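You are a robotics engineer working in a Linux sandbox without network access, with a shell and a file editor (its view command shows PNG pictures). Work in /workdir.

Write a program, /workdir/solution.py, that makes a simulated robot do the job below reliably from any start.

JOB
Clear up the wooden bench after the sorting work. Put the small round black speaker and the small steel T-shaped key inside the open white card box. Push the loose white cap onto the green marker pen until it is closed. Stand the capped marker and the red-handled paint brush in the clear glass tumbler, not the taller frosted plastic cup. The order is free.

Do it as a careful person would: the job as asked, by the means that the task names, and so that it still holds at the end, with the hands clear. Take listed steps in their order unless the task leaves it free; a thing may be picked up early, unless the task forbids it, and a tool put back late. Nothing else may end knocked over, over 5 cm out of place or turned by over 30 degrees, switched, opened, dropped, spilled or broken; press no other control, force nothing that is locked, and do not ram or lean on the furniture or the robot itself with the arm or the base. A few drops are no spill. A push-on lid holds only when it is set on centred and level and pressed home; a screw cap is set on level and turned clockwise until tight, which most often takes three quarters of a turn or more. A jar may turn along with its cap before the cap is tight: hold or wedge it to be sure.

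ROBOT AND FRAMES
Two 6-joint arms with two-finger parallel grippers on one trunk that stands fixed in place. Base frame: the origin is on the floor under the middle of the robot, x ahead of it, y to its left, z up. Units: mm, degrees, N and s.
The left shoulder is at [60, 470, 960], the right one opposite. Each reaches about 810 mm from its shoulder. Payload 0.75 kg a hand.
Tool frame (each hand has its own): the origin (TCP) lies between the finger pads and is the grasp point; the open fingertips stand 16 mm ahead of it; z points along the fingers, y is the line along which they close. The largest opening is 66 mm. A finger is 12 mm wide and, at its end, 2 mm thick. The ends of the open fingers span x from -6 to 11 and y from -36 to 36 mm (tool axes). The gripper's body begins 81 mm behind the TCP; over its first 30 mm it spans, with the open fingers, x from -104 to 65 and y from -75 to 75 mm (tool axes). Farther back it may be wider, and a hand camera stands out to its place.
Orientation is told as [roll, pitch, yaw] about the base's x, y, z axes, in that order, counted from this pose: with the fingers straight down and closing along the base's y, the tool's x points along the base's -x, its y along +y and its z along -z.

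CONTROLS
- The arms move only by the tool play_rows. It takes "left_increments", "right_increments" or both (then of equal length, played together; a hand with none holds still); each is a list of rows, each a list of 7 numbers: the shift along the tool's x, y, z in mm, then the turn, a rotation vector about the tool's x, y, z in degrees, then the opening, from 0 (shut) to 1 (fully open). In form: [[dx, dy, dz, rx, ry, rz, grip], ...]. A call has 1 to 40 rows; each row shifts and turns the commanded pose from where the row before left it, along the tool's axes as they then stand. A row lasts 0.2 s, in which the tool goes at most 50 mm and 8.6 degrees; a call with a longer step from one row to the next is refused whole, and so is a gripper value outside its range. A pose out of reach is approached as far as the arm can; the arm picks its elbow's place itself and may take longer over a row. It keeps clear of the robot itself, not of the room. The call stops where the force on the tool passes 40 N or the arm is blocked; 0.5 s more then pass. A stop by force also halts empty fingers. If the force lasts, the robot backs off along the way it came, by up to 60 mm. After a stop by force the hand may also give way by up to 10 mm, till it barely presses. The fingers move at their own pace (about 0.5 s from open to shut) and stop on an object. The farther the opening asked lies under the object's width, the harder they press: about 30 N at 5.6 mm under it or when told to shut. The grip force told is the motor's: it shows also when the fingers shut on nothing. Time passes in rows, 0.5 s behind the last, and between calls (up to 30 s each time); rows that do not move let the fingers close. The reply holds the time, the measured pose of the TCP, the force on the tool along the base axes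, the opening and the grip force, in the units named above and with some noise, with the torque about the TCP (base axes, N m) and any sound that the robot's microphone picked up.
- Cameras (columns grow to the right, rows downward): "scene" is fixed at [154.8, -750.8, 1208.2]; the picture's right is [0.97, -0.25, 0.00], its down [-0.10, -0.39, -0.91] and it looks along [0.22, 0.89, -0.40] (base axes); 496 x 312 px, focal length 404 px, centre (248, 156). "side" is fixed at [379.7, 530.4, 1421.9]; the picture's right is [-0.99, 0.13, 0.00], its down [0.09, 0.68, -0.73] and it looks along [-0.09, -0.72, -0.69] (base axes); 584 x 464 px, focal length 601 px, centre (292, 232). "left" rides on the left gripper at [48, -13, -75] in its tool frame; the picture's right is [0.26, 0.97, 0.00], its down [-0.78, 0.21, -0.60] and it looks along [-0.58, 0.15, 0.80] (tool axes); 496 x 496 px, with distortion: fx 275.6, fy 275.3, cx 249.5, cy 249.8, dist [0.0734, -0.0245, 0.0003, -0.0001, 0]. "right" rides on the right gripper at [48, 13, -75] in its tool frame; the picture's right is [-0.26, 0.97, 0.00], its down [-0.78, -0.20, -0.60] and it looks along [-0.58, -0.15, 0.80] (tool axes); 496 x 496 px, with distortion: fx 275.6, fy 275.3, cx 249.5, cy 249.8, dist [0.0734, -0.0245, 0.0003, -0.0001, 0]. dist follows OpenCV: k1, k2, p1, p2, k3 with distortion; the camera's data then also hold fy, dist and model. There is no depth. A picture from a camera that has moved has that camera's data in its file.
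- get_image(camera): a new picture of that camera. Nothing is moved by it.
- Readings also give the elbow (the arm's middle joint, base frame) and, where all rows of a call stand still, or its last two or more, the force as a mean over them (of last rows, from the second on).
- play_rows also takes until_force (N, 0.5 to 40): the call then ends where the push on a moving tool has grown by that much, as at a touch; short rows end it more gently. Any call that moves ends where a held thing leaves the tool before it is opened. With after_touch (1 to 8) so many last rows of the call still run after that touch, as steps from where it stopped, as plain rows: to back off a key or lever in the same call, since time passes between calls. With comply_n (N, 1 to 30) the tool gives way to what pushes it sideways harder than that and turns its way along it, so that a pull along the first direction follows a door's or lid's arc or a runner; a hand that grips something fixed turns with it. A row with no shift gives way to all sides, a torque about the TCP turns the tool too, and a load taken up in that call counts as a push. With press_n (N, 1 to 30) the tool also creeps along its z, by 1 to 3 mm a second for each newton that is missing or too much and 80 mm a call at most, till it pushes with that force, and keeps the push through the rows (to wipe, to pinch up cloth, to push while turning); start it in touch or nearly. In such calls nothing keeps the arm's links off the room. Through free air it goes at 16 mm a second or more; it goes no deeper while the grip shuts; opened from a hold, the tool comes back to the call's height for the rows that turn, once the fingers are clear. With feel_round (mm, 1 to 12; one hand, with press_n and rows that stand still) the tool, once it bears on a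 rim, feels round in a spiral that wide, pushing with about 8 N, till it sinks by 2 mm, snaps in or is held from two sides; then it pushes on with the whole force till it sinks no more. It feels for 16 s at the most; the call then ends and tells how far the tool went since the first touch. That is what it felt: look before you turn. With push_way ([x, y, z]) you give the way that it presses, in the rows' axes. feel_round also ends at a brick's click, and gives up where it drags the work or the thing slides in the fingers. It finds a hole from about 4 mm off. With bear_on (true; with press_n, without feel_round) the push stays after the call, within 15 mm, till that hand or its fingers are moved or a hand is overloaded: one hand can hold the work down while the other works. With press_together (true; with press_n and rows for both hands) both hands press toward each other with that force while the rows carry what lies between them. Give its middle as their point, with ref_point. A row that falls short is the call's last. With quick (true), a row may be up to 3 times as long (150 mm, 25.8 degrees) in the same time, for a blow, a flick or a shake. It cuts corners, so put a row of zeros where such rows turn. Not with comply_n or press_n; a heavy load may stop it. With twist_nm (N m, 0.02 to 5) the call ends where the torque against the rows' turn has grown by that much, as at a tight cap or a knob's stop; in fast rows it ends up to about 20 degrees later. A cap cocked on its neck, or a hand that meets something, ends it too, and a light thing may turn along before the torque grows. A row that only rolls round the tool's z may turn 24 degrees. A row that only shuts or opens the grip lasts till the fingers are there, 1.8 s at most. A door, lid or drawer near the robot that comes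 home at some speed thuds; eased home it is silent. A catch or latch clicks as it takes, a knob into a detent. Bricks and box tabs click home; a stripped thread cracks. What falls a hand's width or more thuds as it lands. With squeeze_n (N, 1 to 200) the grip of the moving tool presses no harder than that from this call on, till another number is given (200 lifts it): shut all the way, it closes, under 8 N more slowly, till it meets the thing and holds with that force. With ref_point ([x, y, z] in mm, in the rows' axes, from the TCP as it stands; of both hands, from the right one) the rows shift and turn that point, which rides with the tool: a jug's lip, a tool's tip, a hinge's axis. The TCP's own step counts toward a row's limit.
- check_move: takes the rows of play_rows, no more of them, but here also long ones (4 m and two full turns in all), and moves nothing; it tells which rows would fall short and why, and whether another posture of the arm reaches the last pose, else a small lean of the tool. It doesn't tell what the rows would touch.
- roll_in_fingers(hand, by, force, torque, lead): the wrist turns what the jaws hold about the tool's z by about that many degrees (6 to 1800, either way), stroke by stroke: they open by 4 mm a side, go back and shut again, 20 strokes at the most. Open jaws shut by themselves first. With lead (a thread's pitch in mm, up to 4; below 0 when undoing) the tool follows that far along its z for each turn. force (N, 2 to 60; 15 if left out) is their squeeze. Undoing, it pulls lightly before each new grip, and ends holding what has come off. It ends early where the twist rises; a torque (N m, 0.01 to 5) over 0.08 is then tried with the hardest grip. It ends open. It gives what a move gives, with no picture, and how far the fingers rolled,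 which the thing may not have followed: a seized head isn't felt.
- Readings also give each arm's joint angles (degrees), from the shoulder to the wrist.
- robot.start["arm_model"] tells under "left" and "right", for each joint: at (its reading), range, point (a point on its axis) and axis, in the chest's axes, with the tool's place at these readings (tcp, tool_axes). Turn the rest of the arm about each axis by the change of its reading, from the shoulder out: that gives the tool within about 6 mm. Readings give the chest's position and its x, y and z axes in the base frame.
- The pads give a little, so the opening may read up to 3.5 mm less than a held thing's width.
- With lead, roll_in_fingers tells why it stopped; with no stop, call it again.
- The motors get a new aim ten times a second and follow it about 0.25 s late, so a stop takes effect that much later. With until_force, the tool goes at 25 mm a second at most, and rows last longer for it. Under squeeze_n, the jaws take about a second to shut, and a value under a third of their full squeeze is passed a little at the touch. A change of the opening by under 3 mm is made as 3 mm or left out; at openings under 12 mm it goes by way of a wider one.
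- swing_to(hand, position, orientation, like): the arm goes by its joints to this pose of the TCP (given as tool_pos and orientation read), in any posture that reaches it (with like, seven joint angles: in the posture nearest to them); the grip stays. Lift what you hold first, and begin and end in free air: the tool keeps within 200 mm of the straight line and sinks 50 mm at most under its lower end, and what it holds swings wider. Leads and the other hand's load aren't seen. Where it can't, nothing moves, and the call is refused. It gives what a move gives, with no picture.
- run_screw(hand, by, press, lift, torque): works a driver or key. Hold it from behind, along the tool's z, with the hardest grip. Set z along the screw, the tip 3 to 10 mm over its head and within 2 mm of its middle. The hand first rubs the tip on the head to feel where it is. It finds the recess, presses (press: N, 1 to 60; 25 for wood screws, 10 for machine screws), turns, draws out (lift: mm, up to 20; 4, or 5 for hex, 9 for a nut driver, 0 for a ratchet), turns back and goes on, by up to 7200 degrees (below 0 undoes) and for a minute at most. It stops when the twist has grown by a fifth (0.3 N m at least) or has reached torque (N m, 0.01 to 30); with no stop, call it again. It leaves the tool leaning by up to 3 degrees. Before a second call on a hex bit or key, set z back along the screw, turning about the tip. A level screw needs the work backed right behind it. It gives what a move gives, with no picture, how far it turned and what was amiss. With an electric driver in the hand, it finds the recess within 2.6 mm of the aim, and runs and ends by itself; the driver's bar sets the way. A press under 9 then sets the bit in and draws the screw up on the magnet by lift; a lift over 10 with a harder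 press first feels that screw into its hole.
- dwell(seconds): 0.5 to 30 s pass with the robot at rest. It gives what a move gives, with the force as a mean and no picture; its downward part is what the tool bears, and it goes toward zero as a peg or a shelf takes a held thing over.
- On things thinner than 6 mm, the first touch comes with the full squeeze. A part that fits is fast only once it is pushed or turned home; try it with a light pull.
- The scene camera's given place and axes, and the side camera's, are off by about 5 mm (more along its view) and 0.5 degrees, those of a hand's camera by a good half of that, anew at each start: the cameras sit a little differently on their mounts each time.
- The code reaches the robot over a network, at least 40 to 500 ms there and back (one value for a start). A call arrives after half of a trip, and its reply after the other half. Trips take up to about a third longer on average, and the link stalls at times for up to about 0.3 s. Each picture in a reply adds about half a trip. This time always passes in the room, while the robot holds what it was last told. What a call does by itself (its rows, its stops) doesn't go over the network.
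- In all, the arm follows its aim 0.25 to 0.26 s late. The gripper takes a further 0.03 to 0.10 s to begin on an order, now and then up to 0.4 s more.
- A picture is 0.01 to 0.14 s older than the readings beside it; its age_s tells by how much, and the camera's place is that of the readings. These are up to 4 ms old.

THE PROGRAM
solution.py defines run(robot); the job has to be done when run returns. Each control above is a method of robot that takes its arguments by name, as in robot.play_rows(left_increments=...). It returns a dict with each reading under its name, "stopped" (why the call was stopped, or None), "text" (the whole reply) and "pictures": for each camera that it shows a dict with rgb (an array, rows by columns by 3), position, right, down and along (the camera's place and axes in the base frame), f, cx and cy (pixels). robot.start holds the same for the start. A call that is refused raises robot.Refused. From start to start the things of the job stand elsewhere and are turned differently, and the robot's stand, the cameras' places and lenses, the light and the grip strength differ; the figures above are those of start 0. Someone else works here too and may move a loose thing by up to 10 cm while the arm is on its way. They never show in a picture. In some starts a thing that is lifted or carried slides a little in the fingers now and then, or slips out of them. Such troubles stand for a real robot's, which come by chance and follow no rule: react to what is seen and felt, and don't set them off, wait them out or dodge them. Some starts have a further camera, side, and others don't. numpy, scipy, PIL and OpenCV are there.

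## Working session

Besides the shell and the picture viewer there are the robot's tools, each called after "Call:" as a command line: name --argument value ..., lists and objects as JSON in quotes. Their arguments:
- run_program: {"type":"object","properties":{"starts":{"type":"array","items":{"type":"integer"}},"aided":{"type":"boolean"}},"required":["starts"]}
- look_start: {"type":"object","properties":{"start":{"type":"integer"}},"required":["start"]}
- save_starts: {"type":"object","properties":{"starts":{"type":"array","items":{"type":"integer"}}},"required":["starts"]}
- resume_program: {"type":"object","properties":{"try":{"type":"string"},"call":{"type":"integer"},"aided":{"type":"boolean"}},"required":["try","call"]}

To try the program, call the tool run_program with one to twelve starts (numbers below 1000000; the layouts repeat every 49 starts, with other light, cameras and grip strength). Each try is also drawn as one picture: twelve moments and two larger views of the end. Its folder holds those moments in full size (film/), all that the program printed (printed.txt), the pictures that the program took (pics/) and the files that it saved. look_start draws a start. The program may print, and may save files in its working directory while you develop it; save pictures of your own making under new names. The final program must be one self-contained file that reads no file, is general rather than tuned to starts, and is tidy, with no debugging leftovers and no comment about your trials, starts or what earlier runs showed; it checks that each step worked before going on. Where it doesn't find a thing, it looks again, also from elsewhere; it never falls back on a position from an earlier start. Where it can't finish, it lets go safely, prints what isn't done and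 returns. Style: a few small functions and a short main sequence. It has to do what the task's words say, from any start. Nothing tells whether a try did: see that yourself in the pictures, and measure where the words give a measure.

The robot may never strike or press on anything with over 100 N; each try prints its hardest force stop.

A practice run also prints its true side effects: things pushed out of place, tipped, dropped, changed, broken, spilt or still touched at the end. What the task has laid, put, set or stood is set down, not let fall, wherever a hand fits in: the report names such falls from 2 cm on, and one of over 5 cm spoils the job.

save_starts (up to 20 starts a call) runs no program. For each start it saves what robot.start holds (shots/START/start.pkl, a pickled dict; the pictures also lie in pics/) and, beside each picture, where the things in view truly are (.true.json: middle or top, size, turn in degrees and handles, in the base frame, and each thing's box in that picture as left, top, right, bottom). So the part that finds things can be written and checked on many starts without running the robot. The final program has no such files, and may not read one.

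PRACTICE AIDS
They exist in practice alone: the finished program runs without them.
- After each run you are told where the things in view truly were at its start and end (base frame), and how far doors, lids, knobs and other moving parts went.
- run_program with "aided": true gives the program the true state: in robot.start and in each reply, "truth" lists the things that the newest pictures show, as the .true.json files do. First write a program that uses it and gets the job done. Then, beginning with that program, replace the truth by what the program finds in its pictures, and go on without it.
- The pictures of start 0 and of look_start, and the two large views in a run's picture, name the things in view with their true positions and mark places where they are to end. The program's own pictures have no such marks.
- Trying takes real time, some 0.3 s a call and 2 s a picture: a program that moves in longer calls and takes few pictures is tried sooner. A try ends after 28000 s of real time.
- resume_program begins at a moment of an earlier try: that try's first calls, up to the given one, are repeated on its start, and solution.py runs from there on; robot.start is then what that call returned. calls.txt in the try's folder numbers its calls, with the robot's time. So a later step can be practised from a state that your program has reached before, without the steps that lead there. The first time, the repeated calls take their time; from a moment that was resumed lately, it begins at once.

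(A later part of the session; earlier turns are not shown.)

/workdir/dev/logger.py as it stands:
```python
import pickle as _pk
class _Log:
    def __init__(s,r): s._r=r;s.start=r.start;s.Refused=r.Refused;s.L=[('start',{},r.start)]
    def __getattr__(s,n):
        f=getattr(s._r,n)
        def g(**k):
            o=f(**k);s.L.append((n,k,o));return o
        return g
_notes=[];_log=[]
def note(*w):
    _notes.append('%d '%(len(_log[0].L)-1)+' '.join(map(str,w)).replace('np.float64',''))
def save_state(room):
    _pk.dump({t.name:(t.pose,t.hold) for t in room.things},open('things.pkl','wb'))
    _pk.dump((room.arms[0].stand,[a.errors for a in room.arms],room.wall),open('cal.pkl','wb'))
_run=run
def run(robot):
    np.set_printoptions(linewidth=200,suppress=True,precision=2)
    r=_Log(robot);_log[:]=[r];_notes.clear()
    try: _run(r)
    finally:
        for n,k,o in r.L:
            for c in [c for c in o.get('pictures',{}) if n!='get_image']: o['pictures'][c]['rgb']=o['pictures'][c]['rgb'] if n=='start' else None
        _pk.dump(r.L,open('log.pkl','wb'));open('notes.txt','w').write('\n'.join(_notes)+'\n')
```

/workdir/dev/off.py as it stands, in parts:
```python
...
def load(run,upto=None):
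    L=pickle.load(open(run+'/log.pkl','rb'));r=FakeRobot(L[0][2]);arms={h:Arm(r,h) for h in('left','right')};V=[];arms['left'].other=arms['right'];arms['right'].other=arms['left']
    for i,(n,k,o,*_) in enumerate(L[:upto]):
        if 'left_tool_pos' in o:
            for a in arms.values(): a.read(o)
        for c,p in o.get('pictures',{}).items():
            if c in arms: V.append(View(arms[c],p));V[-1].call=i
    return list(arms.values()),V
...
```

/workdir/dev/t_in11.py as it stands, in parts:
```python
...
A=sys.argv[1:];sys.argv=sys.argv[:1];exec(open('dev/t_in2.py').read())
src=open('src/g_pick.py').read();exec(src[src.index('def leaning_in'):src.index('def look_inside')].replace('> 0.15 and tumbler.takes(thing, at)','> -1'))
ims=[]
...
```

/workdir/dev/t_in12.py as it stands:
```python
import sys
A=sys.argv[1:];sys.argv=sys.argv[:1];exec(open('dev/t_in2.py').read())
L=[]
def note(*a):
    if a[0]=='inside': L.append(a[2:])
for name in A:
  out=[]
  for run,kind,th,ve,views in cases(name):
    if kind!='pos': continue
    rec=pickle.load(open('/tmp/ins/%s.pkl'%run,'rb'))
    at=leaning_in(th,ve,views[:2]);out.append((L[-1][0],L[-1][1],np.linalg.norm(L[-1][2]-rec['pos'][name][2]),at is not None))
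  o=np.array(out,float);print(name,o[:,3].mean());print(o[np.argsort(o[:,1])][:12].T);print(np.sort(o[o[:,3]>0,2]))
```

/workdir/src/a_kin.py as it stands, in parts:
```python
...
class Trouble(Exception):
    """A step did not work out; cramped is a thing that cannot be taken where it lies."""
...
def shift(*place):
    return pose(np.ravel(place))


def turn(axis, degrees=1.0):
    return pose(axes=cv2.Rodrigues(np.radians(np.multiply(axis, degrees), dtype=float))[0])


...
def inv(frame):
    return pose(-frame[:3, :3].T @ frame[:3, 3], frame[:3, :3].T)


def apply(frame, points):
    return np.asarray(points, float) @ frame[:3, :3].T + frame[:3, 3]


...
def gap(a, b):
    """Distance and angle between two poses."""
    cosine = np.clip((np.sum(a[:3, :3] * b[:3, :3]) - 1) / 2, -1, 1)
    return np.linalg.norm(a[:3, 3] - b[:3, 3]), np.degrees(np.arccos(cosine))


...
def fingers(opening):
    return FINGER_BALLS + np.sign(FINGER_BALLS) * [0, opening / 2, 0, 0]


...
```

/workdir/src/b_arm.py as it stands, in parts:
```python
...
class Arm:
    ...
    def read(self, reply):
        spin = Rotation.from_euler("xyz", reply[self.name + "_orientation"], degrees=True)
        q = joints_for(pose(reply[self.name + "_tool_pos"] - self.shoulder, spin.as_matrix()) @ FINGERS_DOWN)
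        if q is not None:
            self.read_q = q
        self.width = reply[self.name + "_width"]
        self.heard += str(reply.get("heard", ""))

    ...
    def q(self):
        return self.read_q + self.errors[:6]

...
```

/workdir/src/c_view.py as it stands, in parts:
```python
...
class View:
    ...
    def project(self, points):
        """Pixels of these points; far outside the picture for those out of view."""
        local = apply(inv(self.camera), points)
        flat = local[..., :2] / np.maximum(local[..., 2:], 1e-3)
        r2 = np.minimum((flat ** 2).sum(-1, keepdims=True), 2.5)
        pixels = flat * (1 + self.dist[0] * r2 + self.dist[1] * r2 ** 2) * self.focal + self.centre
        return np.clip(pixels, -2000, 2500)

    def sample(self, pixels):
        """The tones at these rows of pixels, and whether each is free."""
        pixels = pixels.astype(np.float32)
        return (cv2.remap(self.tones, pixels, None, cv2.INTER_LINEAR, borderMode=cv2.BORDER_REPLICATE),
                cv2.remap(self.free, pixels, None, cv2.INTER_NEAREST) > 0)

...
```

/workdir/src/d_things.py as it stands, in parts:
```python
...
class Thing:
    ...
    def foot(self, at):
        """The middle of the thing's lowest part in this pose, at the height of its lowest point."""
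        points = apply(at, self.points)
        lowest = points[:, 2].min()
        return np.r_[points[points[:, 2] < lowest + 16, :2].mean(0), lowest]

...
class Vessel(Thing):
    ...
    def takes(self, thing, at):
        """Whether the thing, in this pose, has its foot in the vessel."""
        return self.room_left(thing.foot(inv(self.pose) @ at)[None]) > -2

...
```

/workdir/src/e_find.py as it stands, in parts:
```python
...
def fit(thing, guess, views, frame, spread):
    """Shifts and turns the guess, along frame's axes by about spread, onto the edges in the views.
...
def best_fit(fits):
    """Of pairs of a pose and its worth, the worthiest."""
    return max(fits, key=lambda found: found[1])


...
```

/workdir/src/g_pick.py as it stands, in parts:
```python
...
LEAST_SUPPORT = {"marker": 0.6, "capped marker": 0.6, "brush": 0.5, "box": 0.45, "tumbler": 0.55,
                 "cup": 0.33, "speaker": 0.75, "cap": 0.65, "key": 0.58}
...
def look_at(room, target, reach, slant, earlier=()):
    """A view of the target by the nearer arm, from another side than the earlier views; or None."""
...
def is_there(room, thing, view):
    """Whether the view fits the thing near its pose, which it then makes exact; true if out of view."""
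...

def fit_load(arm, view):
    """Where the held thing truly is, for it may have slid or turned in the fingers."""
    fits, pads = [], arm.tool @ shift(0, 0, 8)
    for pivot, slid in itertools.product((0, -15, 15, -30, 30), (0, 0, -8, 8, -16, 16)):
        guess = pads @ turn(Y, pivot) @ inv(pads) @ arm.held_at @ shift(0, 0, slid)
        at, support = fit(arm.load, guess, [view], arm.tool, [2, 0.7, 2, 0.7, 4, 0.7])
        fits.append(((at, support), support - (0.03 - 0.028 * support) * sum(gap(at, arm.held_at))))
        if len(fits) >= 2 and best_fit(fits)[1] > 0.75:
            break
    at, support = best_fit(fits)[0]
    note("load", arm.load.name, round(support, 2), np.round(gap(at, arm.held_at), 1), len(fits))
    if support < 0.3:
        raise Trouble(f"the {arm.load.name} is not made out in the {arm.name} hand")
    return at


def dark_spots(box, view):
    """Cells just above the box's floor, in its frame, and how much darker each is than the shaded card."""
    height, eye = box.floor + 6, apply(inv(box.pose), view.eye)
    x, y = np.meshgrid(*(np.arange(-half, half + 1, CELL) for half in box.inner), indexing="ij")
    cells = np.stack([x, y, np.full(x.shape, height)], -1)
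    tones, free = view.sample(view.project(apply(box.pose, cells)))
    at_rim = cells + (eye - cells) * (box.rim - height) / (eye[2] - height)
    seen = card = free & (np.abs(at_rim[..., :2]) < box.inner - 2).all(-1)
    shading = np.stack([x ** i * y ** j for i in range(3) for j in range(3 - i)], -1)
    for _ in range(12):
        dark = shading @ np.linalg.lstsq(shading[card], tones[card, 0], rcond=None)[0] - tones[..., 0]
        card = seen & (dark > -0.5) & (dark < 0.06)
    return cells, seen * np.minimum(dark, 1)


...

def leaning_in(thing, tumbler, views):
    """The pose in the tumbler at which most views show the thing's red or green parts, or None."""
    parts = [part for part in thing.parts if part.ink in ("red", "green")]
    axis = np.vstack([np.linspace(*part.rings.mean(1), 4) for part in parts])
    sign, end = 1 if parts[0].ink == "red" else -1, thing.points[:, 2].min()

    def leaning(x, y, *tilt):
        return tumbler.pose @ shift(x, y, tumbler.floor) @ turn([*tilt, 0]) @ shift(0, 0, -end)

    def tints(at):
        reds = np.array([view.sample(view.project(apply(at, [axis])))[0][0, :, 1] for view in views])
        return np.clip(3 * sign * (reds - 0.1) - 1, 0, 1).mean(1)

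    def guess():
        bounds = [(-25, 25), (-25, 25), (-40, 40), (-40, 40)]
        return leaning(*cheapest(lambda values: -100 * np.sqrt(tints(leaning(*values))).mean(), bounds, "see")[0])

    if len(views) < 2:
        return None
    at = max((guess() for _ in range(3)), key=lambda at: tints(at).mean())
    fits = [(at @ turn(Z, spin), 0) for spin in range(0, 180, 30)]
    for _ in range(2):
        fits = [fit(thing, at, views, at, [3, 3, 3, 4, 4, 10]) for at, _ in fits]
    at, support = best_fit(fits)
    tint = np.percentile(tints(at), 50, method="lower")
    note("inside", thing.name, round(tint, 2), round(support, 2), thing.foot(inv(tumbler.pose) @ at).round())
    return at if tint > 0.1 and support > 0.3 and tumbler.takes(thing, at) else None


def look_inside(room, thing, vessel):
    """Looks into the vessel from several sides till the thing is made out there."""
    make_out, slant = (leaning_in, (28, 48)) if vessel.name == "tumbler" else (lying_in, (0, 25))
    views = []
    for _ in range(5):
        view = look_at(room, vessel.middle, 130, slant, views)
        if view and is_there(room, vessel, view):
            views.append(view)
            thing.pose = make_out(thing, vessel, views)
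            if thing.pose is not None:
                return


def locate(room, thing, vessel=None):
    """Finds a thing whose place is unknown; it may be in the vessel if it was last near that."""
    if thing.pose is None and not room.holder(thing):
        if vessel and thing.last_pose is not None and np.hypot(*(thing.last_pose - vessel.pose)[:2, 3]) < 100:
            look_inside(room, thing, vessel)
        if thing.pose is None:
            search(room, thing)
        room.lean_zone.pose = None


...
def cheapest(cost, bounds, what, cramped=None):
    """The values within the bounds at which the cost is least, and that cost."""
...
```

```bash
cd /workdir && cat src/a_kin.py src/b_arm.py
```

```text
"""Clears the bench: key and speaker into the box, cap onto the marker, marker and brush into the tumbler.

The hand cameras survey the bench, which also calibrates the arms. The things are found by fitting their
shapes to the pictures. Each step is checked by sight, grip width or sound, and tried again if it failed.
"""
import contextlib
import itertools

import cv2
import numpy as np
from scipy import ndimage, optimize, sparse
from scipy.spatial import cKDTree
from scipy.spatial.distance import cdist
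from scipy.spatial.transform import Rotation

X, Y, Z = np.eye(3)
UPRIGHT = np.eye(4)
RANDOM = np.random.default_rng(0)


class Trouble(Exception):
    """A step did not work out; cramped is a thing that cannot be taken where it lies."""

    def __init__(self, text, cramped=None):
        super().__init__(text)
        self.cramped = cramped


# ---------------------------------------------------------------- poses (4 x 4, mm, degrees)

def pose(place=(0, 0, 0), axes=np.eye(3)):
    out = UPRIGHT.copy()
    out[:3, :3], out[:3, 3] = axes, place
    return out


def shift(*place):
    return pose(np.ravel(place))


def turn(axis, degrees=1.0):
    return pose(axes=cv2.Rodrigues(np.radians(np.multiply(axis, degrees), dtype=float))[0])


def rotvec(frame):
    return Rotation.from_matrix(frame[:3, :3]).as_rotvec(degrees=True)


def inv(frame):
    return pose(-frame[:3, :3].T @ frame[:3, 3], frame[:3, :3].T)


def apply(frame, points):
    return np.asarray(points, float) @ frame[:3, :3].T + frame[:3, 3]


def unit(vector):
    return vector / (np.linalg.norm(vector, axis=-1, keepdims=True) + 1e-12)


def gap(a, b):
    """Distance and angle between two poses."""
    cosine = np.clip((np.sum(a[:3, :3] * b[:3, :3]) - 1) / 2, -1, 1)
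    return np.linalg.norm(a[:3, 3] - b[:3, 3]), np.degrees(np.arccos(cosine))


def heading_of(frame):
    """Where the frame's z points, as seen from above."""
    return np.degrees(np.arctan2(frame[1, 2], frame[0, 2]))


def twist_of(frame):
    """Where the frame's x points, as seen from above."""
    return np.degrees(np.arctan2(frame[1, 0], frame[0, 0]))


def lean(degrees):
    """A turn by so many degrees about a level axis drawn at random."""
    return turn(turn(Z, RANDOM.uniform(0, 360))[:3, 0], degrees)


# ---------------------------------------------------------------- arm kinematics and shape

UPPER_ARM, FOREARM, WRIST_TO_TCP = np.array([59.55, 0, 300]), 300.0, 199.7
JOINT_LOW = np.array([-120, -98, 36, -150, 15, -165])
JOINT_HIGH = np.array([120, 66, 165, 150, 118, 165])
WELL_BENT = 50  # with a straighter elbow, the joints' friction reads as a large force
JOINT_SPINS = np.array([np.pad(np.cross(np.eye(3), axis), (0, 1)) for axis in (Z, Y, Y, X, Y, X)])
TO_ELBOW, TO_WRIST = shift(UPPER_ARM) @ turn(Y, -90), shift(FOREARM * X)
TO_TOOL = shift(WRIST_TO_TCP * X) @ turn(Y, 90)
FINGERS_DOWN = turn(Y, 180)
FULL_OPENING, FINGERTIPS = 66.0, 16
CAMERA_PLACE = np.array([48, 0, -75])


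def links(q):
    """The elbow's, the wrist's and the tool's frame at these joint angles, from the shoulder."""
    angles = np.radians(q)[:, None, None]
    joints = np.eye(4) + np.sin(angles) * JOINT_SPINS + (1 - np.cos(angles)) * JOINT_SPINS @ JOINT_SPINS
    elbow = joints[0] @ joints[1] @ TO_ELBOW @ joints[2]
    wrist = elbow @ TO_WRIST @ joints[3] @ joints[4]
    return elbow, wrist, wrist @ joints[5] @ TO_TOOL


def joints_for(tool):
    """The elbow-up joint angles that give this tool pose, or None out of reach."""
    wrist = tool[:3, 3] - WRIST_TO_TCP * tool[:3, 2]
    span, upper = np.linalg.norm(wrist), np.linalg.norm(UPPER_ARM)
    if not 50 < span < upper + FOREARM:
        return None
    crank = np.arctan2(UPPER_ARM[0], UPPER_ARM[2])
    lift = np.arccos((upper ** 2 + span ** 2 - FOREARM ** 2) / (2 * upper * span))
    bend = np.arccos((span ** 2 - upper ** 2 - FOREARM ** 2) / (2 * upper * FOREARM))
    q = np.degrees([np.arctan2(wrist[1], wrist[0]),
                    np.arccos(wrist[2] / span) - lift - crank, bend + crank])
    m = (turn(Z, q[0]) @ turn(Y, q[1] + q[2] - 90)).T @ tool @ turn(Y, -90)
    return np.r_[q, np.degrees([np.arctan2(m[1, 0], -m[2, 0]), np.arccos(np.clip(m[0, 0], -1, 1)),
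                                np.arctan2(m[0, 1], m[0, 2])])]


def finger_size(z):
    """A finger's half width and its thickness at that place along the tool."""
    return np.interp(z, [-60, -50, 0, 16], [18, 28, 10, 5.5]), np.interp(z, [-55, -40, -15, 16], [29, 26, 16, 2])


FINGER_BALLS = np.array([[x * (half - thick / 2), y * thick / 2, z, thick / 2]  # x, y, z, radius; shut
                         for z in (14.8, 12, 8, 3, -3, -10, -19, -30, -42, -55, -67)
                         for half, thick in [finger_size(z)] for x in (-1, 0, 1) for y in (-1, 1)])
FINGER_EDGES = np.array([[x * half, y * thick, z] for z in range(16, -60, -2)
                         for half, thick in [finger_size(z)] for x in (-1, 1) for y in (-1, 1)])
PALM_BALLS = np.array([[x, y, -90, 18] for x in (-14, 6) for y in np.linspace(-60, 60, 7)]
                      + [[48, y, -88, 20] for y in (-18, 0, 18)]
                      + [[-80, y, z, 30] for y in (-10, 10) for z in (-108, -130)]
                      + [[0, 0, z, 42] for z in (-125, -160, -200)])
TRUNK_BALLS = np.array([[150, y, 805, 45] for y in range(-600, 601, 40)]
                       + [[60, y, z, 80] for y in (-470, 470) for z in (870, 950)])


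def fingers(opening):
    return FINGER_BALLS + np.sign(FINGER_BALLS) * [0, opening / 2, 0, 0]


def moved(frame, balls):
    return np.column_stack([apply(frame, balls[:, :3]), balls[:, 3]])


def between(balls, others):
    return (cdist(balls[:, :3], others[:, :3]) - balls[:, 3:] - others[:, 3]).min()


# ---------------------------------------------------------------- moving an arm

USUAL_BENCH_HEIGHT = 750


def friction_band(q):
    """How many degrees each joint trails its aim; the shoulder's friction grows with its load."""
    reach = np.linalg.norm(links(q)[1][:2, 3])
    return np.array([0.06, max(0.4, 0.9 + 0.0032 * (reach - 450)), 0.35, 0.06, 0.2, 0.15])


def eased(count):
    return (1 - np.cos(np.pi * np.arange(1, count + 1) / count)) / 2


class Arm:
    """One arm. Its poses are in the bench's frame and have the calibrated errors added.

    errors: the six joints' zeros, the camera's shift and turn, the shoulder's shift and tilt.
    """

    def __init__(self, robot, name):
        self.robot, self.name = robot, name
        self.shoulder = np.add(robot.start["chest position"], robot.start["arm_model"][name]["point"][1])
        self.stand = shift(0, 0, -USUAL_BENCH_HEIGHT)
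        self.set_errors(np.zeros(17))
        self.lead = np.zeros(6)
        self.opening = FULL_OPENING
        self.load = self.other = None
        self.heard, self.failures = "", 0
        self.read(robot.start)

    def base_for(self, errors):
        return self.stand @ shift(self.shoulder + errors[12:15]) @ turn([*errors[15:], 0])

    def set_errors(self, errors):
        self.errors, self.base = errors, self.base_for(errors)

    def read(self, reply):
        spin = Rotation.from_euler("xyz", reply[self.name + "_orientation"], degrees=True)
        q = joints_for(pose(reply[self.name + "_tool_pos"] - self.shoulder, spin.as_matrix()) @ FINGERS_DOWN)
        if q is not None:
            self.read_q = q
        self.width = reply[self.name + "_width"]
        self.heard += str(reply.get("heard", ""))

    @property
    def held_at(self):
        return self.tool @ self.load.hold

    def check_load(self):
        if self.load and self.opening == 0 and self.width < 1.5:
            raise Trouble(f"the {self.unload().name} slipped out of the {self.name} hand")

    def unload(self):
        thing = self.load
        thing.last_pose, self.load = self.held_at, None
        return thing

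    @property
    def q(self):
        return self.read_q + self.errors[:6]

    @property
    def tool(self):
        return self.tool_at(self.q)

    def tool_at(self, q):
        return self.base @ links(q)[2]

    def joints(self, tool):
        return joints_for(inv(self.base) @ tool)

    def solve(self, tool):
        """The joint angles for this tool pose if they are within their ranges, else None."""
        q = self.joints(tool)
        return q if q is not None and (q > JOINT_LOW).all() and (q < JOINT_HIGH).all() else None

    def balls(self, q, opening):
        """Balls that fill the fingers, the palm and the forearm."""
        elbow, wrist, tool = self.base @ links(q)
        forearm = np.linspace([*wrist[:3, 3], 35], [*elbow[:3, 3], 45], 7)
        return np.vstack([moved(tool, fingers(opening)), moved(tool, PALM_BALLS), forearm])

    def load_balls(self, q, radius=0):
        points = apply(self.tool_at(q) @ self.load.hold, self.load.samples) if self.load else np.zeros((0, 3))
        return np.c_[points, np.full(len(points), radius)]

    def upper_balls(self, q):
        return np.linspace([*self.base[:3, 3], 55], [*(self.base @ links(q)[0])[:3, 3], 50], 6)

    def as_obstacle(self):
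        """Balls that fill this arm as it stands, and the trunk."""
        return np.vstack([self.balls(self.q, self.width), self.upper_balls(self.q),
                          moved(self.stand, TRUNK_BALLS)])

    def line(self, start, goal, speed):
        """Joint angles along a straight move at about speed mm a row; None where it is out of reach."""
        length, angle = gap(start, goal)
        spin = rotvec(inv(start) @ goal)
        return [self.joints(shift(s * (goal - start)[:3, 3]) @ start @ turn(spin, s))
                for s in eased(int(1.6 * max(length / speed, angle / 5)) + 1)]

    def arc(self, start, goal):
        """Joint angles along a move by the joints."""
        tools = [links(q)[2] for q in np.linspace(start, goal, 5)]
        length, angle = 4 * np.max([gap(a, b) for a, b in zip(tools, tools[1:])], axis=0)
        return [start + s * (goal - start) for s in eased(int(1.6 * max(length / 32, angle / 6.5)) + 1)]

    def aims_for(self, path):
        """The aims that take the joints along this path, each led by its friction."""
        stops = np.vstack([self.read_q, np.array(path) - self.errors[:6]])
        aims, lead, band = [self.read_q + self.lead], self.lead, friction_band(path[-1])
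        for before, after in zip(stops, stops[1:]):
            lead = np.where(np.abs(after - before) > 0.02, np.sign(after - before) * band, lead)
            aims.append(after + lead)
        return aims + aims[-1:], lead, stops[-2]

    def follow(self, path, other_path=()):
        """Runs along joint angles, the other arm too if it has a path; tells why it stopped."""
        if any(q is None for q in (*path, *other_path)):
            return "out of reach"
        plans = {arm: arm.aims_for(way) for arm, way in ((self, path), (self.other, other_path)) if way}
        stopped = steer({arm: plan[0] for arm, plan in plans.items()})
        for arm, (aims, lead, last_but_one) in plans.items():
            dragged, band = (arm.read_q - last_but_one) * np.sign(lead) > 0.03, friction_band(aims[-1])
            arm.lead = np.where(dragged, lead, np.clip(aims[-1] - arm.read_q, -band, band)) * (not stopped)
        return stopped

    def glide(self, goal, speed):
        """Moves the tool straight to the goal."""
        stopped = self.follow(self.line(self.tool, goal, speed))
        if stopped:
            raise Trouble(f"the {self.name} hand was stopped: {stopped}")

    def settle(self, goal, tolerance=0.7):
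        """Takes up what a move has left over."""
        for _ in range(4):
            off, angle = gap(self.tool, goal)
            if max(off, angle) < tolerance or self.follow([self.joints(goal)]):
                break

    def grip(self, opening):
        self.opening = float(np.clip(opening, 0, FULL_OPENING))
        return steer({self: [self.q] * 6})


def steer(aims):
    """Plays the rows that take each arm's aim through its joint angles; tells why they stopped."""
    rows = {}
    for arm, stops in aims.items():
        tools = [links(q)[2] for q in stops]
        steps = [inv(a) @ b for a, b in zip(tools, tools[1:])]
        grip = min(arm.opening / FULL_OPENING, 1)
        rows[arm.name + "_increments"] = [np.r_[step[:3, 3], rotvec(step), grip].tolist() for step in steps]
    for first in range(0, len(steps), 40):
        try:
            reply = arm.robot.play_rows(**{name: some[first:first + 40] for name, some in rows.items()})
        except arm.robot.Refused as refusal:
            raise Trouble(f"a move was refused: {refusal}") from None
        arm.read(reply)
        arm.other.read(reply)
        arm.check_load()
        arm.other.check_load()
        if reply["stopped"]:
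            return reply["stopped"]
```

```bash
cd /workdir && cat src/h_mate.py; cat runs/035_start190/printed.txt; ls runs/035_start190 runs/035_start190/pics | head -120
```

```text
# ---------------------------------------------------------------- capping the marker

NECK_END, SEAT_DEPTH = 47.5 * Z, 14
BARREL_GRIP, HANDS_APART, STAND_OFF = 25, 36, shift(0, 0, -55)
STIFFNESS = np.array([150, 250, 280, 60, 150, 1e4])  # of the joints, N m / rad


def plan_meeting(room, arm, other, relation, back):
    """Tool poses at which the other hand meets what this one holds, turned about its axis at will."""
    thing = arm.load

    def tools(values):
        at = shift(values[:3]) @ turn(Z, values[3]) @ turn(Y, values[4]) @ turn(Z, values[5])
        return at @ inv(thing.hold), at @ turn(Z, values[6]) @ relation

    def cost(values):
        first, second = tools(values)
        total = strain(room, arm, [first], 15) + strain(room, other, [second, second @ back], 15)
        if total < 5000:
            mine, theirs = arm.joints(first), other.joints(second)
            total += 30 * max(0, 15 - between(arm.balls(mine, 30), other.balls(theirs, 30)))
            total += 0.3 * max(0, 95 - min(mine[2], theirs[2])) + 0.1 * max(0, 55 - min(mine[4], theirs[4]))
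        total += 0.1 * (max(0, 100 - first[0, 3]) + max(0, 100 - (second @ back)[0, 3]))
        return total + 15 * abs(first[:3, 1] @ second[:3, 1]) + 0.05 * values[2]

    bounds = [(-50, room.wall - 100), (-300, 300), (60, 260), (-180, 180), (20, 90), (-180, 180), (-180, 180)]
    return tools(cheapest(cost, bounds, "bring the hands together")[0])


def bring_together(room, arm, first, second):
    """Takes this hand to the first pose, and then the other hand to the second."""
    room.park(arm.other)
    room.travel(arm, arm.solve(first))
    room.travel(arm.other, arm.other.solve(second))


def let_go(arm):
    """Leaves the load to the other hand."""
    arm.load = None
    arm.grip(45)
    arm.glide(arm.tool @ STAND_OFF, 10)


def hand_over(room, giver, taker):
    """Passes the marker from one hand to the other in the air."""
    marker, along = giver.load, GRIPS["marker"][0]
    relation = inv(shift(0, 0, 4) @ turn(Y, -90) @ shift(0, 0, -along))
    first, second = plan_meeting(room, giver, taker, relation, STAND_OFF)
    taker.opening = marker.width(along) + PLAY
    bring_together(room, giver, first, second @ STAND_OFF)
    at = fit_load(giver, room.picture(giver))
    try:
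        reach_for(taker, at @ inv(first @ marker.hold) @ second)
        close_on(taker, marker, at, along)
    except Trouble:
        let_go(taker)
        raise
    let_go(giver)
    marker.hold = inv(taker.tool) @ fit_load(taker, room.picture(taker))


def neck_in_cap(marker_arm, cap_arm):
    """The end of the marker's neck in the frame of the cap, whose z points inward from its mouth."""
    return apply(inv(cap_arm.held_at) @ marker_arm.held_at, NECK_END)


def in_line(marker_arm, cap_arm, depth):
    """The pose of the cap's hand that sets the cap on the marker's axis, the neck so deep inside."""
    mouth = marker_arm.held_at @ shift(NECK_END - depth * Z)
    return mouth @ turn(Z, twist_of(inv(mouth) @ cap_arm.held_at)) @ inv(cap_arm.load.hold)


def sight_joint(room, marker_arm, cap_arm, refit):
    """Measures where the neck's end and the cap's mouth are; with refit, also how both lie in the fingers.

    The marker's camera gives the line of sight to each, the cap's camera the distance along it.
    """
    views = {arm: room.picture(arm) for arm in (marker_arm, cap_arm)}
    for arm, point in ((marker_arm, NECK_END), (cap_arm, np.zeros(3))):
        at = fit_load(arm, views[arm]) if refit else arm.held_at
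        across = fit(arm.load, at, [views[arm.other]], shift(apply(at, point)), [1.5, 1.5, 1.5, 0, 0, 0])[0]
        first, second = (apply(at if each is arm else across, point) for each in views)
        rays = np.array([first - views[marker_arm].eye, second - views[cap_arm].eye])
        true = first + rays[0] * np.linalg.lstsq(rays.T, second - first, rcond=None)[0][0]
        note("across", round(np.linalg.norm(true - apply(at, point)), 1))
        arm.load.hold = inv(arm.tool) @ shift(true - apply(at, point)) @ at


def centre_cap(marker_arm, cap_arm):
    """Brings the neck onto the cap's axis by the wrists alone, which stick less than the shoulders."""
    arms = marker_arm, cap_arm
    neck = apply(marker_arm.held_at, NECK_END)
    step = -cap_arm.held_at[:3, :2] @ neck_in_cap(*arms)[:2]
    wrists = [apply(arm.tool, -WRIST_TO_TCP * Z) for arm in arms]
    run = np.vstack([np.cross(np.eye(3), neck - wrists[0]), np.cross(np.eye(3), wrists[1] - neck)]).T
    spins = np.degrees(np.linalg.pinv(run) @ step).reshape(2, 3)
    marker_arm.follow(*([arm.joints(shift(wrist) @ turn(spin) @ shift(-wrist) @ arm.tool)]
                        for arm, wrist, spin in zip(arms, wrists, spins)))


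def enter(marker_arm, cap_arm):
    """Feeds the cap over the neck in short steps, centring it in between; tells whether it went on."""
    for _ in range(9):
        for _ in range(2):
            if np.hypot(*neck_in_cap(marker_arm, cap_arm)[:2]) > 0.9:
                centre_cap(marker_arm, cap_arm)
        cap_arm.glide(shift(-4 * cap_arm.held_at[:3, 2]) @ cap_arm.tool, 4)
        if neck_in_cap(marker_arm, cap_arm)[2] > 4:
            note("enter", neck_in_cap(marker_arm, cap_arm).round(1))
            return True
    return False


def yielding(arm, point, force):
    """How far the soft joints' aims must lead for the hand to push with this force at that point."""
    carried = apply(inv(arm.tool), point)
    runs = [apply(arm.tool_at(arm.q + step), carried) - point for step in np.degrees(np.eye(6) * 0.001)]
    return np.degrees(np.array(runs) @ force / STIFFNESS)


def press_home(ways, point, depth):
    """Pushes at the point, each hand its way, harder and harder till the cap snaps or something slides.

    depth() tells how deep the neck is in the cap. Gives that at the lightest push, and whether it snapped.
    """
    per_newton, listener = {arm: yielding(arm, point, way) for arm, way in ways.items()}, next(iter(ways))
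    starts, aims, depths = {arm: arm.q for arm in ways}, {arm: arm.q + arm.lead for arm in ways}, []
    for force in np.arange(10, 36, 2.5):
        before, aims = aims, {arm: starts[arm] + force * per_newton[arm] for arm in ways}
        stopped = steer({arm: [*np.linspace(before[arm], aims[arm], 3), *[aims[arm]] * 3] for arm in ways})
        depths.append(depth())
        if stopped:
            starts = aims = {arm: arm.q for arm in ways}
        if "snap" in listener.heard or depths[-1] > SEAT_DEPTH + 4:
            break
    note("press", listener.heard, force, np.round(depths, 1), [arm.width for arm in ways])
    steer({arm: np.linspace(aims[arm], arm.q, 8) for arm in ways})
    for arm in ways:
        arm.lead = np.zeros(6)
    return depths[0], "snap" in listener.heard


def take_lengthwise(room, marker_arm, cap_arm):
    """Leaves the cap loose on the neck and moves that hand's grip on to the barrel."""
    cap_arm.load = None
    cap_arm.grip(32)
    at = fit_load(marker_arm, room.picture(marker_arm))
    spin = turn(Z, twist_of(inv(at) @ cap_arm.tool))
    reach_for(cap_arm, at @ spin @ shift(0, 0, BARREL_GRIP) @ UPSIDE_DOWN)
    close_on(cap_arm, room["capped marker"], at, BARREL_GRIP)


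def put_cap_on(room, marker_arm, cap_arm):
    """Leaves marker and cap together in the cap's hand; tells whether the cap has snapped home."""
    cap, capped = cap_arm.load, room["capped marker"]
    back = cap.hold @ shift(0, 0, 55) @ inv(cap.hold)
    first, second = plan_meeting(room, marker_arm, cap_arm, shift(NECK_END - SEAT_DEPTH * Z) @ inv(cap.hold), back)
    bring_together(room, cap_arm, second @ back, first)
    sight_joint(room, marker_arm, cap_arm, refit=True)
    cap_arm.glide(in_line(marker_arm, cap_arm, -15), 6)
    sight_joint(room, marker_arm, cap_arm, refit=False)
    depth, snapped, marker_arm.heard = 0, False, ""
    if enter(marker_arm, cap_arm):
        axis, mouth = cap_arm.held_at[:3, 2:].T
        depth, snapped = press_home({marker_arm: axis, cap_arm: -axis}, mouth,
                                    lambda: neck_in_cap(marker_arm, cap_arm)[2])
    if snapped:
        capped.hold = inv(cap_arm.tool) @ marker_arm.held_at
        cap_arm.load, cap_arm.failures = capped, 0
    elif SEAT_DEPTH - 4 < depth < SEAT_DEPTH + 1 and cap.hold[2, 2] < -0.9:
        take_lengthwise(room, marker_arm, cap_arm)
    else:
        cap_arm.glide(cap_arm.tool @ back, 6)
        raise Trouble("the cap did not go onto the marker")
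    capped.taken_from = cap.taken_from
    let_go(marker_arm)
    return snapped


def stand_on_tail(room, arm):
    """Sets the marker, held lengthwise, upright on a free spot of the bench."""
    capped, tail = arm.load, arm.load.points[:, 2].min()
    capped.hold = inv(arm.tool) @ fit_load(arm, room.picture(arm))

    def tool(x, y, heading, height):
        return shift(x, y, height - tail) @ turn(Z, heading) @ inv(capped.hold)

    def cost(values):
        return (strain(room, arm, [tool(*values, height) for height in (0, 110)], 20, 40, ("bench",))
                + 0.05 * np.hypot(*(values[:2] - capped.taken_from[:2, 3])))

    spot = cheapest(cost, [(60, 160), (-200, 200), (0, 360)], "stand the marker on the bench")[0]
    room.park(arm.other)
    room.travel(arm, arm.solve(tool(*spot, 50)))
    arm.glide(tool(*spot, 6), 8)
    arm.glide(tool(*spot, -2), 3)
    capped.pose, arm.load = shift(*apply(arm.held_at, tail * Z)[:2], -tail), None
    arm.grip(45)
    arm.glide(shift(0, 0, 100) @ arm.tool, 12)


def press_from_above(room, arm, capped):
    """Closes a cap that is too tight for a grip: shut fingertips push on the standing marker."""
    if not is_there(room, capped, room.picture(arm)):
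        capped.pose = None
        raise Trouble("the marker has not stayed standing")
    top = apply(capped.pose, capped.points[:, 2].max() * Z)
    touch = shift(top) @ turn(Z, twist_of(arm.tool) + 180) @ FINGERS_DOWN @ shift(0, 0, -FINGERTIPS)
    arm.heard = ""
    arm.grip(0)
    reach_for(arm, touch @ shift(0, 0, -2))
    note("touch", (inv(touch) @ arm.tool)[:3, 3].round(1))
    snapped = press_home({arm: -Z}, top, lambda: SEAT_DEPTH + touch[2, 3] - arm.tool[2, 3])[1]
    arm.glide(touch @ shift(0, 0, -45), 6)
    arm.grip(45)
    if not snapped:
        raise Trouble("the cap did not snap home")


Trouble: the capped marker is not made out in the left hand
Trouble: the capped marker is not made out in the left hand
Trouble: the capped marker is not made out in the left hand
Trouble: the brush slipped out of the left hand
runs/035_start190:
calls.txt
film
film.png
pics
printed.txt
solution.py

runs/035_start190/pics:
000_left.json
000_left.png
000_right.json
000_right.png
000_scene.json
000_scene.png
000_side.json
000_side.png
007_left.json
007_left.png
011_left.json
011_left.png
014_left.json
014_left.png
017_left.json
017_left.png
020_left.json
020_left.png
022_left.json
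022_left.png
027_right.json
027_right.png
031_right.json
031_right.png
034_right.json
034_right.png
036_right.json
036_right.png
039_right.json
039_right.png
041_right.json
041_right.png
046_left.json
046_left.png
049_left.json
049_left.png
051_left.json
051_left.png
054_left.json
054_left.png
056_left.json
056_left.png
059_left.json
059_left.png
061_left.json
061_left.png
064_left.json
064_left.png
068_right.json
068_right.png
071_right.json
071_right.png
075_right.json
075_right.png
077_right.json
077_right.png
080_right.json
080_right.png
082_right.json
082_right.png
084_right.json
084_right.png
087_right.json
087_right.png
092_right.json
092_right.png
100_right.json
100_right.png
103_right.json
103_right.png
109_right.json
109_right.png
114_right.json
114_right.png
117_right.json
117_right.png
127_right.json
127_right.png
130_right.json
130_right.png
136_right.json
136_right.png
140_right.json
140_right.png
143_right.json
143_right.png
151_right.json
151_right.png
155_left.json
155_left.png
161_left.json
161_left.png
166_right.json
166_right.png
167_left.json
167_left.png
169_right.json
169_right.png
170_left.json
170_left.png
197_left.json
197_left.png
199_left.json
199_left.png
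202_left.json
202_left.png
214_left.json
214_left.png
216_left.json
216_left.png
218_left.json
```

```bash
cd /workdir && export OMP_NUM_THREADS=1 && python3 - <<'EOF'
s=open('src/g_pick.py').read()
a=s.index('def leaning_in');b=s.index('def look_inside')
new='''def leaning_in(thing, tumbler, views):
    """The pose in the tumbler at which most views show the thing's outline and its red or green, or None."""
    parts = [part for part in thing.parts if part.ink in ("red", "green")]
    axis = np.vstack([np.linspace(*part.rings.mean(1), 4) for part in parts])
    sign, end = 1 if parts[0].ink == "red" else -1, thing.points[:, 2].min()

    def leaning(x, y, *tilt):
        return tumbler.pose @ shift(x, y, tumbler.floor) @ turn([*tilt, 0]) @ shift(0, 0, -end)

    def tints(at):
        reds = np.array([view.sample(view.project(apply(at, [axis])))[0][0, :, 1] for view in views])
        return np.sort(np.clip(3 * sign * (reds - 0.1) - 1, 0, 1).mean(1))

    found, bounds = [], [(-25, 25), (-25, 25), (-40, 40), (-40, 40)]
    for spin in range(0, 180, 15):
        guess = cheapest(lambda values: -100 * np.sqrt(tints(leaning(*values))).mean(), bounds, "see it")[0]
        at = leaning(*guess) @ turn(Z, spin)
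        for _ in range(2):
            at, support = fit(thing, at, views, at, [3, 3, 3, 4, 4, 10])
        found.append((at, support * (tints(at)[(len(views) - 1) // 2] > 0.1) * tumbler.takes(thing, at)))
    at, support = best_fit(found)
    note("inside", thing.name, tints(at).round(2), round(support, 2), thing.foot(inv(tumbler.pose) @ at).round())
    return at if support > 0.75 * LEAST_SUPPORT[thing.name] else None


def look_inside(room, thing, vessel):
    """Looks into the vessel from several sides till the thing is made out there."""
    make_out, slant, least = (leaning_in, (28, 48), 2) if vessel.name == "tumbler" else (lying_in, (0, 25), 1)
    views = []
    for _ in range(5):
        view = look_at(room, vessel.middle, 130, slant, views)
        if view and is_there(room, vessel, view):
            views.append(view)
            thing.pose = make_out(thing, vessel, views) if len(views) >= least else None
        if thing.pose is not None:
            return


'''
open('src/g_pick.py','w').write(s[:a]+new+s[s.index('def locate'):])
t=open('dev/t_in12.py').read().replace("L[-1][0],","L[-1][0][0],")
open('dev/t_in12.py','w').write(t)
EOF
(time python3 dev/t_in12.py brush > /tmp/a.txt 2>&1 &) ; time python3 dev/t_in12.py capped_marker; sleep 50; cat /tmp/a.txt; sed -n 165,235p runs/035_start190/calls.txt | cut -c1-110
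```

```text
capped_marker 0.9772727272727273
[[ 0.38  0.36  0.25  0.12  0.21  0.19  0.38  0.12  0.22  0.25  0.12  0.1 ]
 [ 0.39  0.79  0.8   0.8   0.82  0.83  0.84  0.84  0.86  0.86  0.86  0.86]
 [25.32  0.    0.    1.    1.    0.    1.    0.    1.41  4.    1.    1.  ]
 [ 0.    1.    1.    1.    1.    1.    1.    1.    1.    1.    1.    1.  ]]
[0.   0.   0.   0.   0.   0.   0.   0.   0.   0.   0.   0.   0.   0.   0.   0.   1.   1.   1.   1.   1.   1.   1.   1.   1.   1.   1.   1.   1.   1.   1.   1.   1.   1.41 1.41 1.41 1.41 1.41 1.41
 1.41 2.   3.61 4.  ]
brush 0.9285714285714286
[[ 0.    0.    0.15  0.5   0.41  0.24  0.35  0.2   0.4   0.33  0.54  0.36]
 [ 0.    0.    0.17  0.41  0.46  0.49  0.49  0.51  0.53  0.58  0.59  0.59]
 [11.92 13.75 22.36 13.19 19.39 21.75  1.41  3.74 18.49 10.25 17.29 15.43]
 [ 0.    0.    0.    1.    1.    1.    1.    1.    1.    1.    1.    1.  ]]
[ 0.    1.    1.    1.    1.    1.    1.    1.    1.41  1.41  1.41  2.    2.    2.24  2.24  2.24  2.45  2.45  3.    3.74  3.74  3.74  4.    4.12  7.21 10.2  10.25 10.25 11.45 12.25 13.19 15.26 15.26
 15.43 17.29 18.49 19.39 21.75 27.86]
165 504.1 s play_rows
166 504.4 s get_image
167 519.0 s play_rows
168 519.2 s get_image
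169 539.3 s play_rows
170 542.6 s play_rows
171 543.7 s play_rows
172 545.5 s play_rows
173 547.0 s play_rows
174 548.4 s play_rows
175 549.7 s play_rows
176 551.6 s play_rows
177 554.4 s play_rows
178 558.8 s play_rows
179 559.0 s get_image
180 561.4 s play_rows
181 561.6 s get_image
182 565.7 s play_rows
183 565.9 s get_image
184 568.5 s play_rows
185 568.7 s get_image
186 570.7 s play_rows
187 570.9 s get_image
188 593.1 s play_rows
189 594.8 s play_rows
190 595.0 s get_image
191 597.6 s play_rows
192 599.8 s play_rows
193 600.9 s play_rows
194 602.0 s play_rows
195 603.2 s play_rows
196 604.9 s play_rows
197 606.7 s play_rows
198 608.6 s play_rows
199 611.2 s play_rows
200 611.4 s get_image
201 626.8 s play_rows
202 628.1 s play_rows
203 628.3 s get_image
204 629.9 s play_rows
205 631.6 s play_rows
206 633.6 s play_rows
207 635.3 s play_rows
208 637.1 s play_rows
209 637.3 s get_image
210 639.5 s play_rows
211 642.2 s play_rows
212 645.1 s play_rows
213 650.3 s play_rows
214 650.5 s get_image
215 659.6 s play_rows
216 668.4 s play_rows
217 670.5 s play_rows
218 670.8 s get_image
219 690.4 s play_rows
220 693.7 s play_rows
221 694.0 s get_image
222 696.7 s play_rows
223 698.8 s play_rows
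224 700.0 s play_rows
225 701.5 s play_rows
226 703.5 s play_rows
227 706.5 s play_rows
228 708.9 s play_rows
229 709.1 s get_image
230 717.4 s play_rows
231 717.6 s get_image
232 727.6 s play_rows
233 727.8 s get_image
234 735.2 s play_rows
235 735.4 s get_image
real	1m30.916s
user	1m30.064s
sys	0m0.243s

real	1m39.957s
user	1m38.753s
sys	0m0.210s
```

```bash
cd /workdir && python3 - <<'EOF'
import cv2,glob,numpy as np
fs=[f for f in sorted(glob.glob('runs/035_start190/pics/*.png')) if 165<int(f.split('/')[-1][:3])<260][:15]
ims=[]
for f in fs:
    im=cv2.resize(cv2.imread(f),(372,372));cv2.putText(im,f.split('/')[-1],(3,18),0,.6,(0,0,255),2);ims.append(im)
while len(ims)%5: ims.append(ims[0]*0)
cv2.imwrite('v/q.png',np.vstack([np.hstack(ims[i:i+5]) for i in range(0,len(ims),5)]))
EOF
```

```text
(no output)
```

View /workdir/v/q.png

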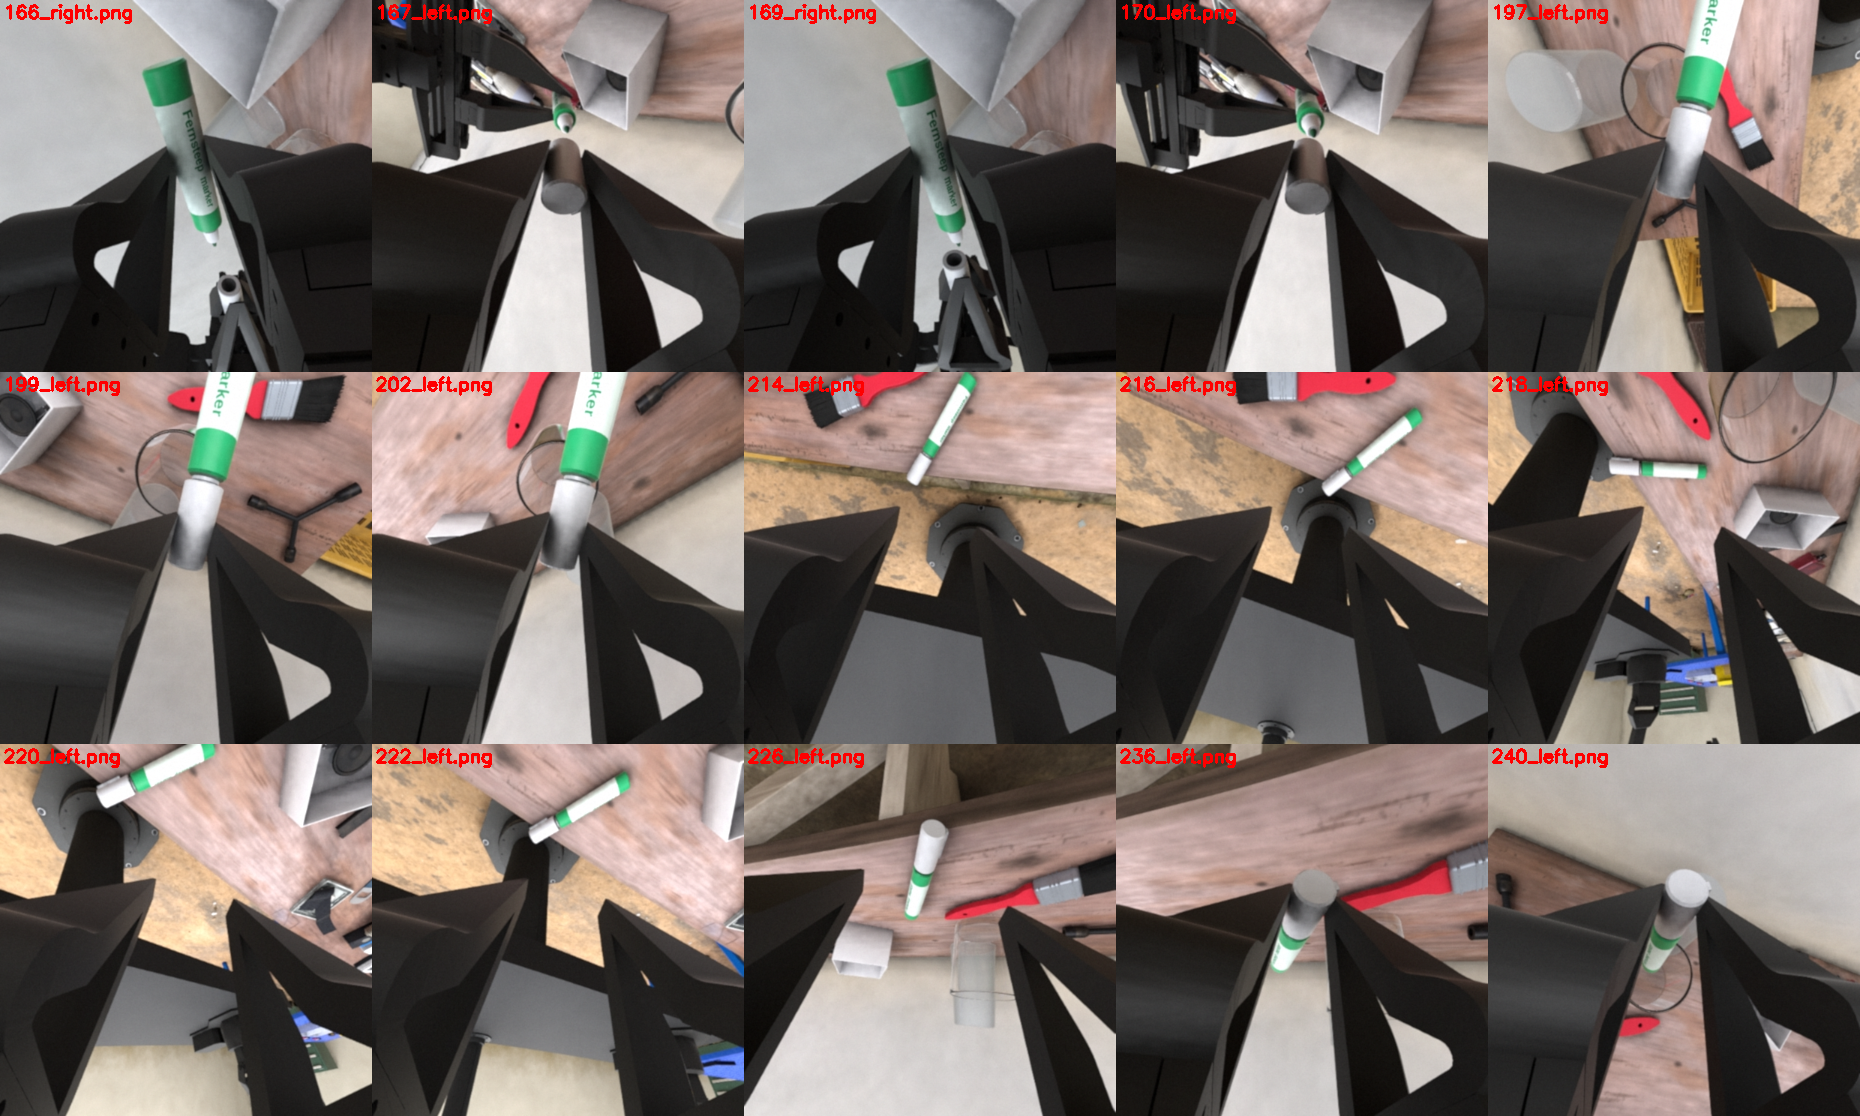

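```bash
cd /workdir && export OMP_NUM_THREADS=1 && python3 - <<'EOF'
s=open('src/g_pick.py').read()
a=s.index('def fit_load');b=s.index('def dark_spots')
new='''def fit_load(arm, view):
    """Where the held thing truly is, for it may have slid or turned in the fingers."""
    fits, pads = [], arm.tool @ shift(0, 0, 8)

    def fitted(pivot, slid):
        guess = pads @ turn(Y, pivot) @ inv(pads) @ arm.held_at @ shift(0, 0, slid)
        return fit(arm.load, guess, [view], arm.tool, [2, 0.7, 2, 0.7, 4, 0.7])

    for pivot, slid in itertools.product((0, -15, 15, -30, 30), (0, 0, -8, 8, -16, 16)):
        at, support = fitted(pivot, slid)
        fits.append(((at, support), support - (0.03 - 0.028 * support) * sum(gap(at, arm.held_at))))
        if len(fits) >= 2 and best_fit(fits)[1] > 0.75:
            break
    at, support = best_fit(fits)[0]
    note("load", arm.load.name, round(support, 2), np.round(gap(at, arm.held_at), 1), len(fits))
    if support < 0.3:
        at, support = best_fit(fitted(pivot, slid) for pivot in range(-110, 111, 10) for slid in (-8, 0, 8))
        note("swung", arm.load.name, round(support, 2), np.round(gap(at, arm.held_at), 1))
        if support < 0.7:
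            raise Trouble(f"the {arm.load.name} is not made out in the {arm.name} hand")
    return at


'''
open('src/g_pick.py','w').write(s[:a]+new+s[b:])
EOF
grep -n "def fit_load" src/g_pick.py; cat dev/t_hold.py | head -40; grep -h "load capped" runs/034_start18[0-3]/notes.txt; cat runs/035_start190/pics/197_left.json | head -c 700; grep -n "load" dev/logger.py
```

```text
80:def fit_load(arm, view):
exec(open('dev/off.py').read())
run='runs/009_start2'
arms,V=load(run)
st,er,wall=pickle.load(open(run+'/cal.pkl','rb'))
P=pickle.load(open(run+'/things.pkl','rb'));T={t.name:t for t in make_things()}
L=pickle.load(open(run+'/log.pkl','rb'))
for a,e in zip(arms,er): a.stand=st;a.set_errors(e)
vs=[]
for i,(n,k,o) in enumerate(L):
    if 'left_tool_pos' in o:
        for a in arms: a.read(o)
    if n=='get_image' and i>=99 and len(vs)<2:
        c=k['camera'];vs.append(View(arms[c=='right'],o['pictures'][c]));tools=[a.tool for a in arms]
items=[]
for tool,n in zip(tools,('cap','marker')):
    for rep in range(4):
        t=time.time()
        at,q=fit(T[n],tool@P[n][1],vs,tool,[2,1,2,1,3,1]);d=inv(tool)@at@inv(P[n][1]);print(n,round(q,2),d[:3,3],rotvec(d),time.time()-t)
    items.append((T[n],at,(0,255,255)))
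print((inv(items[1][1]@CAP_SEAT)@items[0][1])[:3])
sheet('v/a.png',[draw(v,items,k=3) for v in vs],2,700)
165 load capped marker 0.9 [2.9 2.5] 2
156 load capped marker 0.91 [0.5 1.6] 2
157 load capped marker 0.94 [2.  1.3] 2
153 load capped marker 0.93 [1.2 0.7] 2
{"position": [459.5, 117.0, 1035.6], "right": [-0.9572, 0.2691, -0.1058], "down": [0.1844, 0.8498, 0.4939], "along": [0.2229, 0.4533, -0.8631], "f": 275.6, "cx": 249.5, "cy": 249.8, "fy": 275.3, "dist": [0.0734, -0.0245, 0.0003, -0.0001, 0], "model": "radial", "age_s": 0.029}
```

```bash
cd /workdir && cat dev/logger.py; cat mk.sh mkfinal.sh; cat dev/inject.py | head -60
```

```text
import pickle as _pk
class _Log:
    def __init__(s,r): s._r=r;s.start=r.start;s.Refused=r.Refused;s.L=[('start',{},r.start)]
    def __getattr__(s,n):
        f=getattr(s._r,n)
        def g(**k):
            o=f(**k);s.L.append((n,k,o));return o
        return g
_notes=[];_log=[]
def note(*w):
    _notes.append('%d '%(len(_log[0].L)-1)+' '.join(map(str,w)).replace('np.float64',''))
def save_state(room):
    _pk.dump({t.name:(t.pose,t.hold) for t in room.things},open('things.pkl','wb'))
    _pk.dump((room.arms[0].stand,[a.errors for a in room.arms],room.wall),open('cal.pkl','wb'))
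_run=run
def run(robot):
    np.set_printoptions(linewidth=200,suppress=True,precision=2)
    r=_Log(robot);_log[:]=[r];_notes.clear()
    try: _run(r)
    finally:
        for n,k,o in r.L:
            for c in [c for c in o.get('pictures',{}) if n!='get_image']: o['pictures'][c]['rgb']=o['pictures'][c]['rgb'] if n=='start' else None
        _pk.dump(r.L,open('log.pkl','wb'));open('notes.txt','w').write('\n'.join(_notes)+'\n')
#!/bin/sh
cat src/*.py "$@" dev/logger.py > solution.py
#!/bin/sh
cat src/*.py | grep -v '^ *note(\|^ *save_state(' > solution.py

_steer=steer
_inj={}
def steer(aims,**o):
    for arm,stops in aims.items():
        if 'plan' not in _inj:
            h=int(abs(arm.robot.start['left_tool_pos'][0])*10+abs(arm.robot.start['right_tool_pos'][1])*10)
            r=np.random.default_rng(h);_inj['plan']={n:int(r.integers(0,3)) for n in r.permutation(INJECT)[:NINJ]};_inj['r']=r
            print('inject plan',_inj['plan'])
        n=arm.load.name if arm.load else None
        if n in _inj['plan'] and len(aims)==1 and arm.opening==0 and len(stops)>6 and gap(links(stops[0])[2],links(stops[-1])[2])[0]>30:
            _inj['plan'][n]-=1
            if _inj['plan'][n]<0:
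                del _inj['plan'][n];k=int(_inj['r'].integers(3,len(stops)-1))
                _steer({arm:stops[:k]});print('inject',n,arm.held_at[:3,3].round())
                for o in (min((arm.width+8)/66,1),0): arm.read(arm.robot.play_rows(**{arm.name+'_increments':[[0]*6+[o]]*5}))
                arm.check_load()
    return _steer(aims,**o)
```

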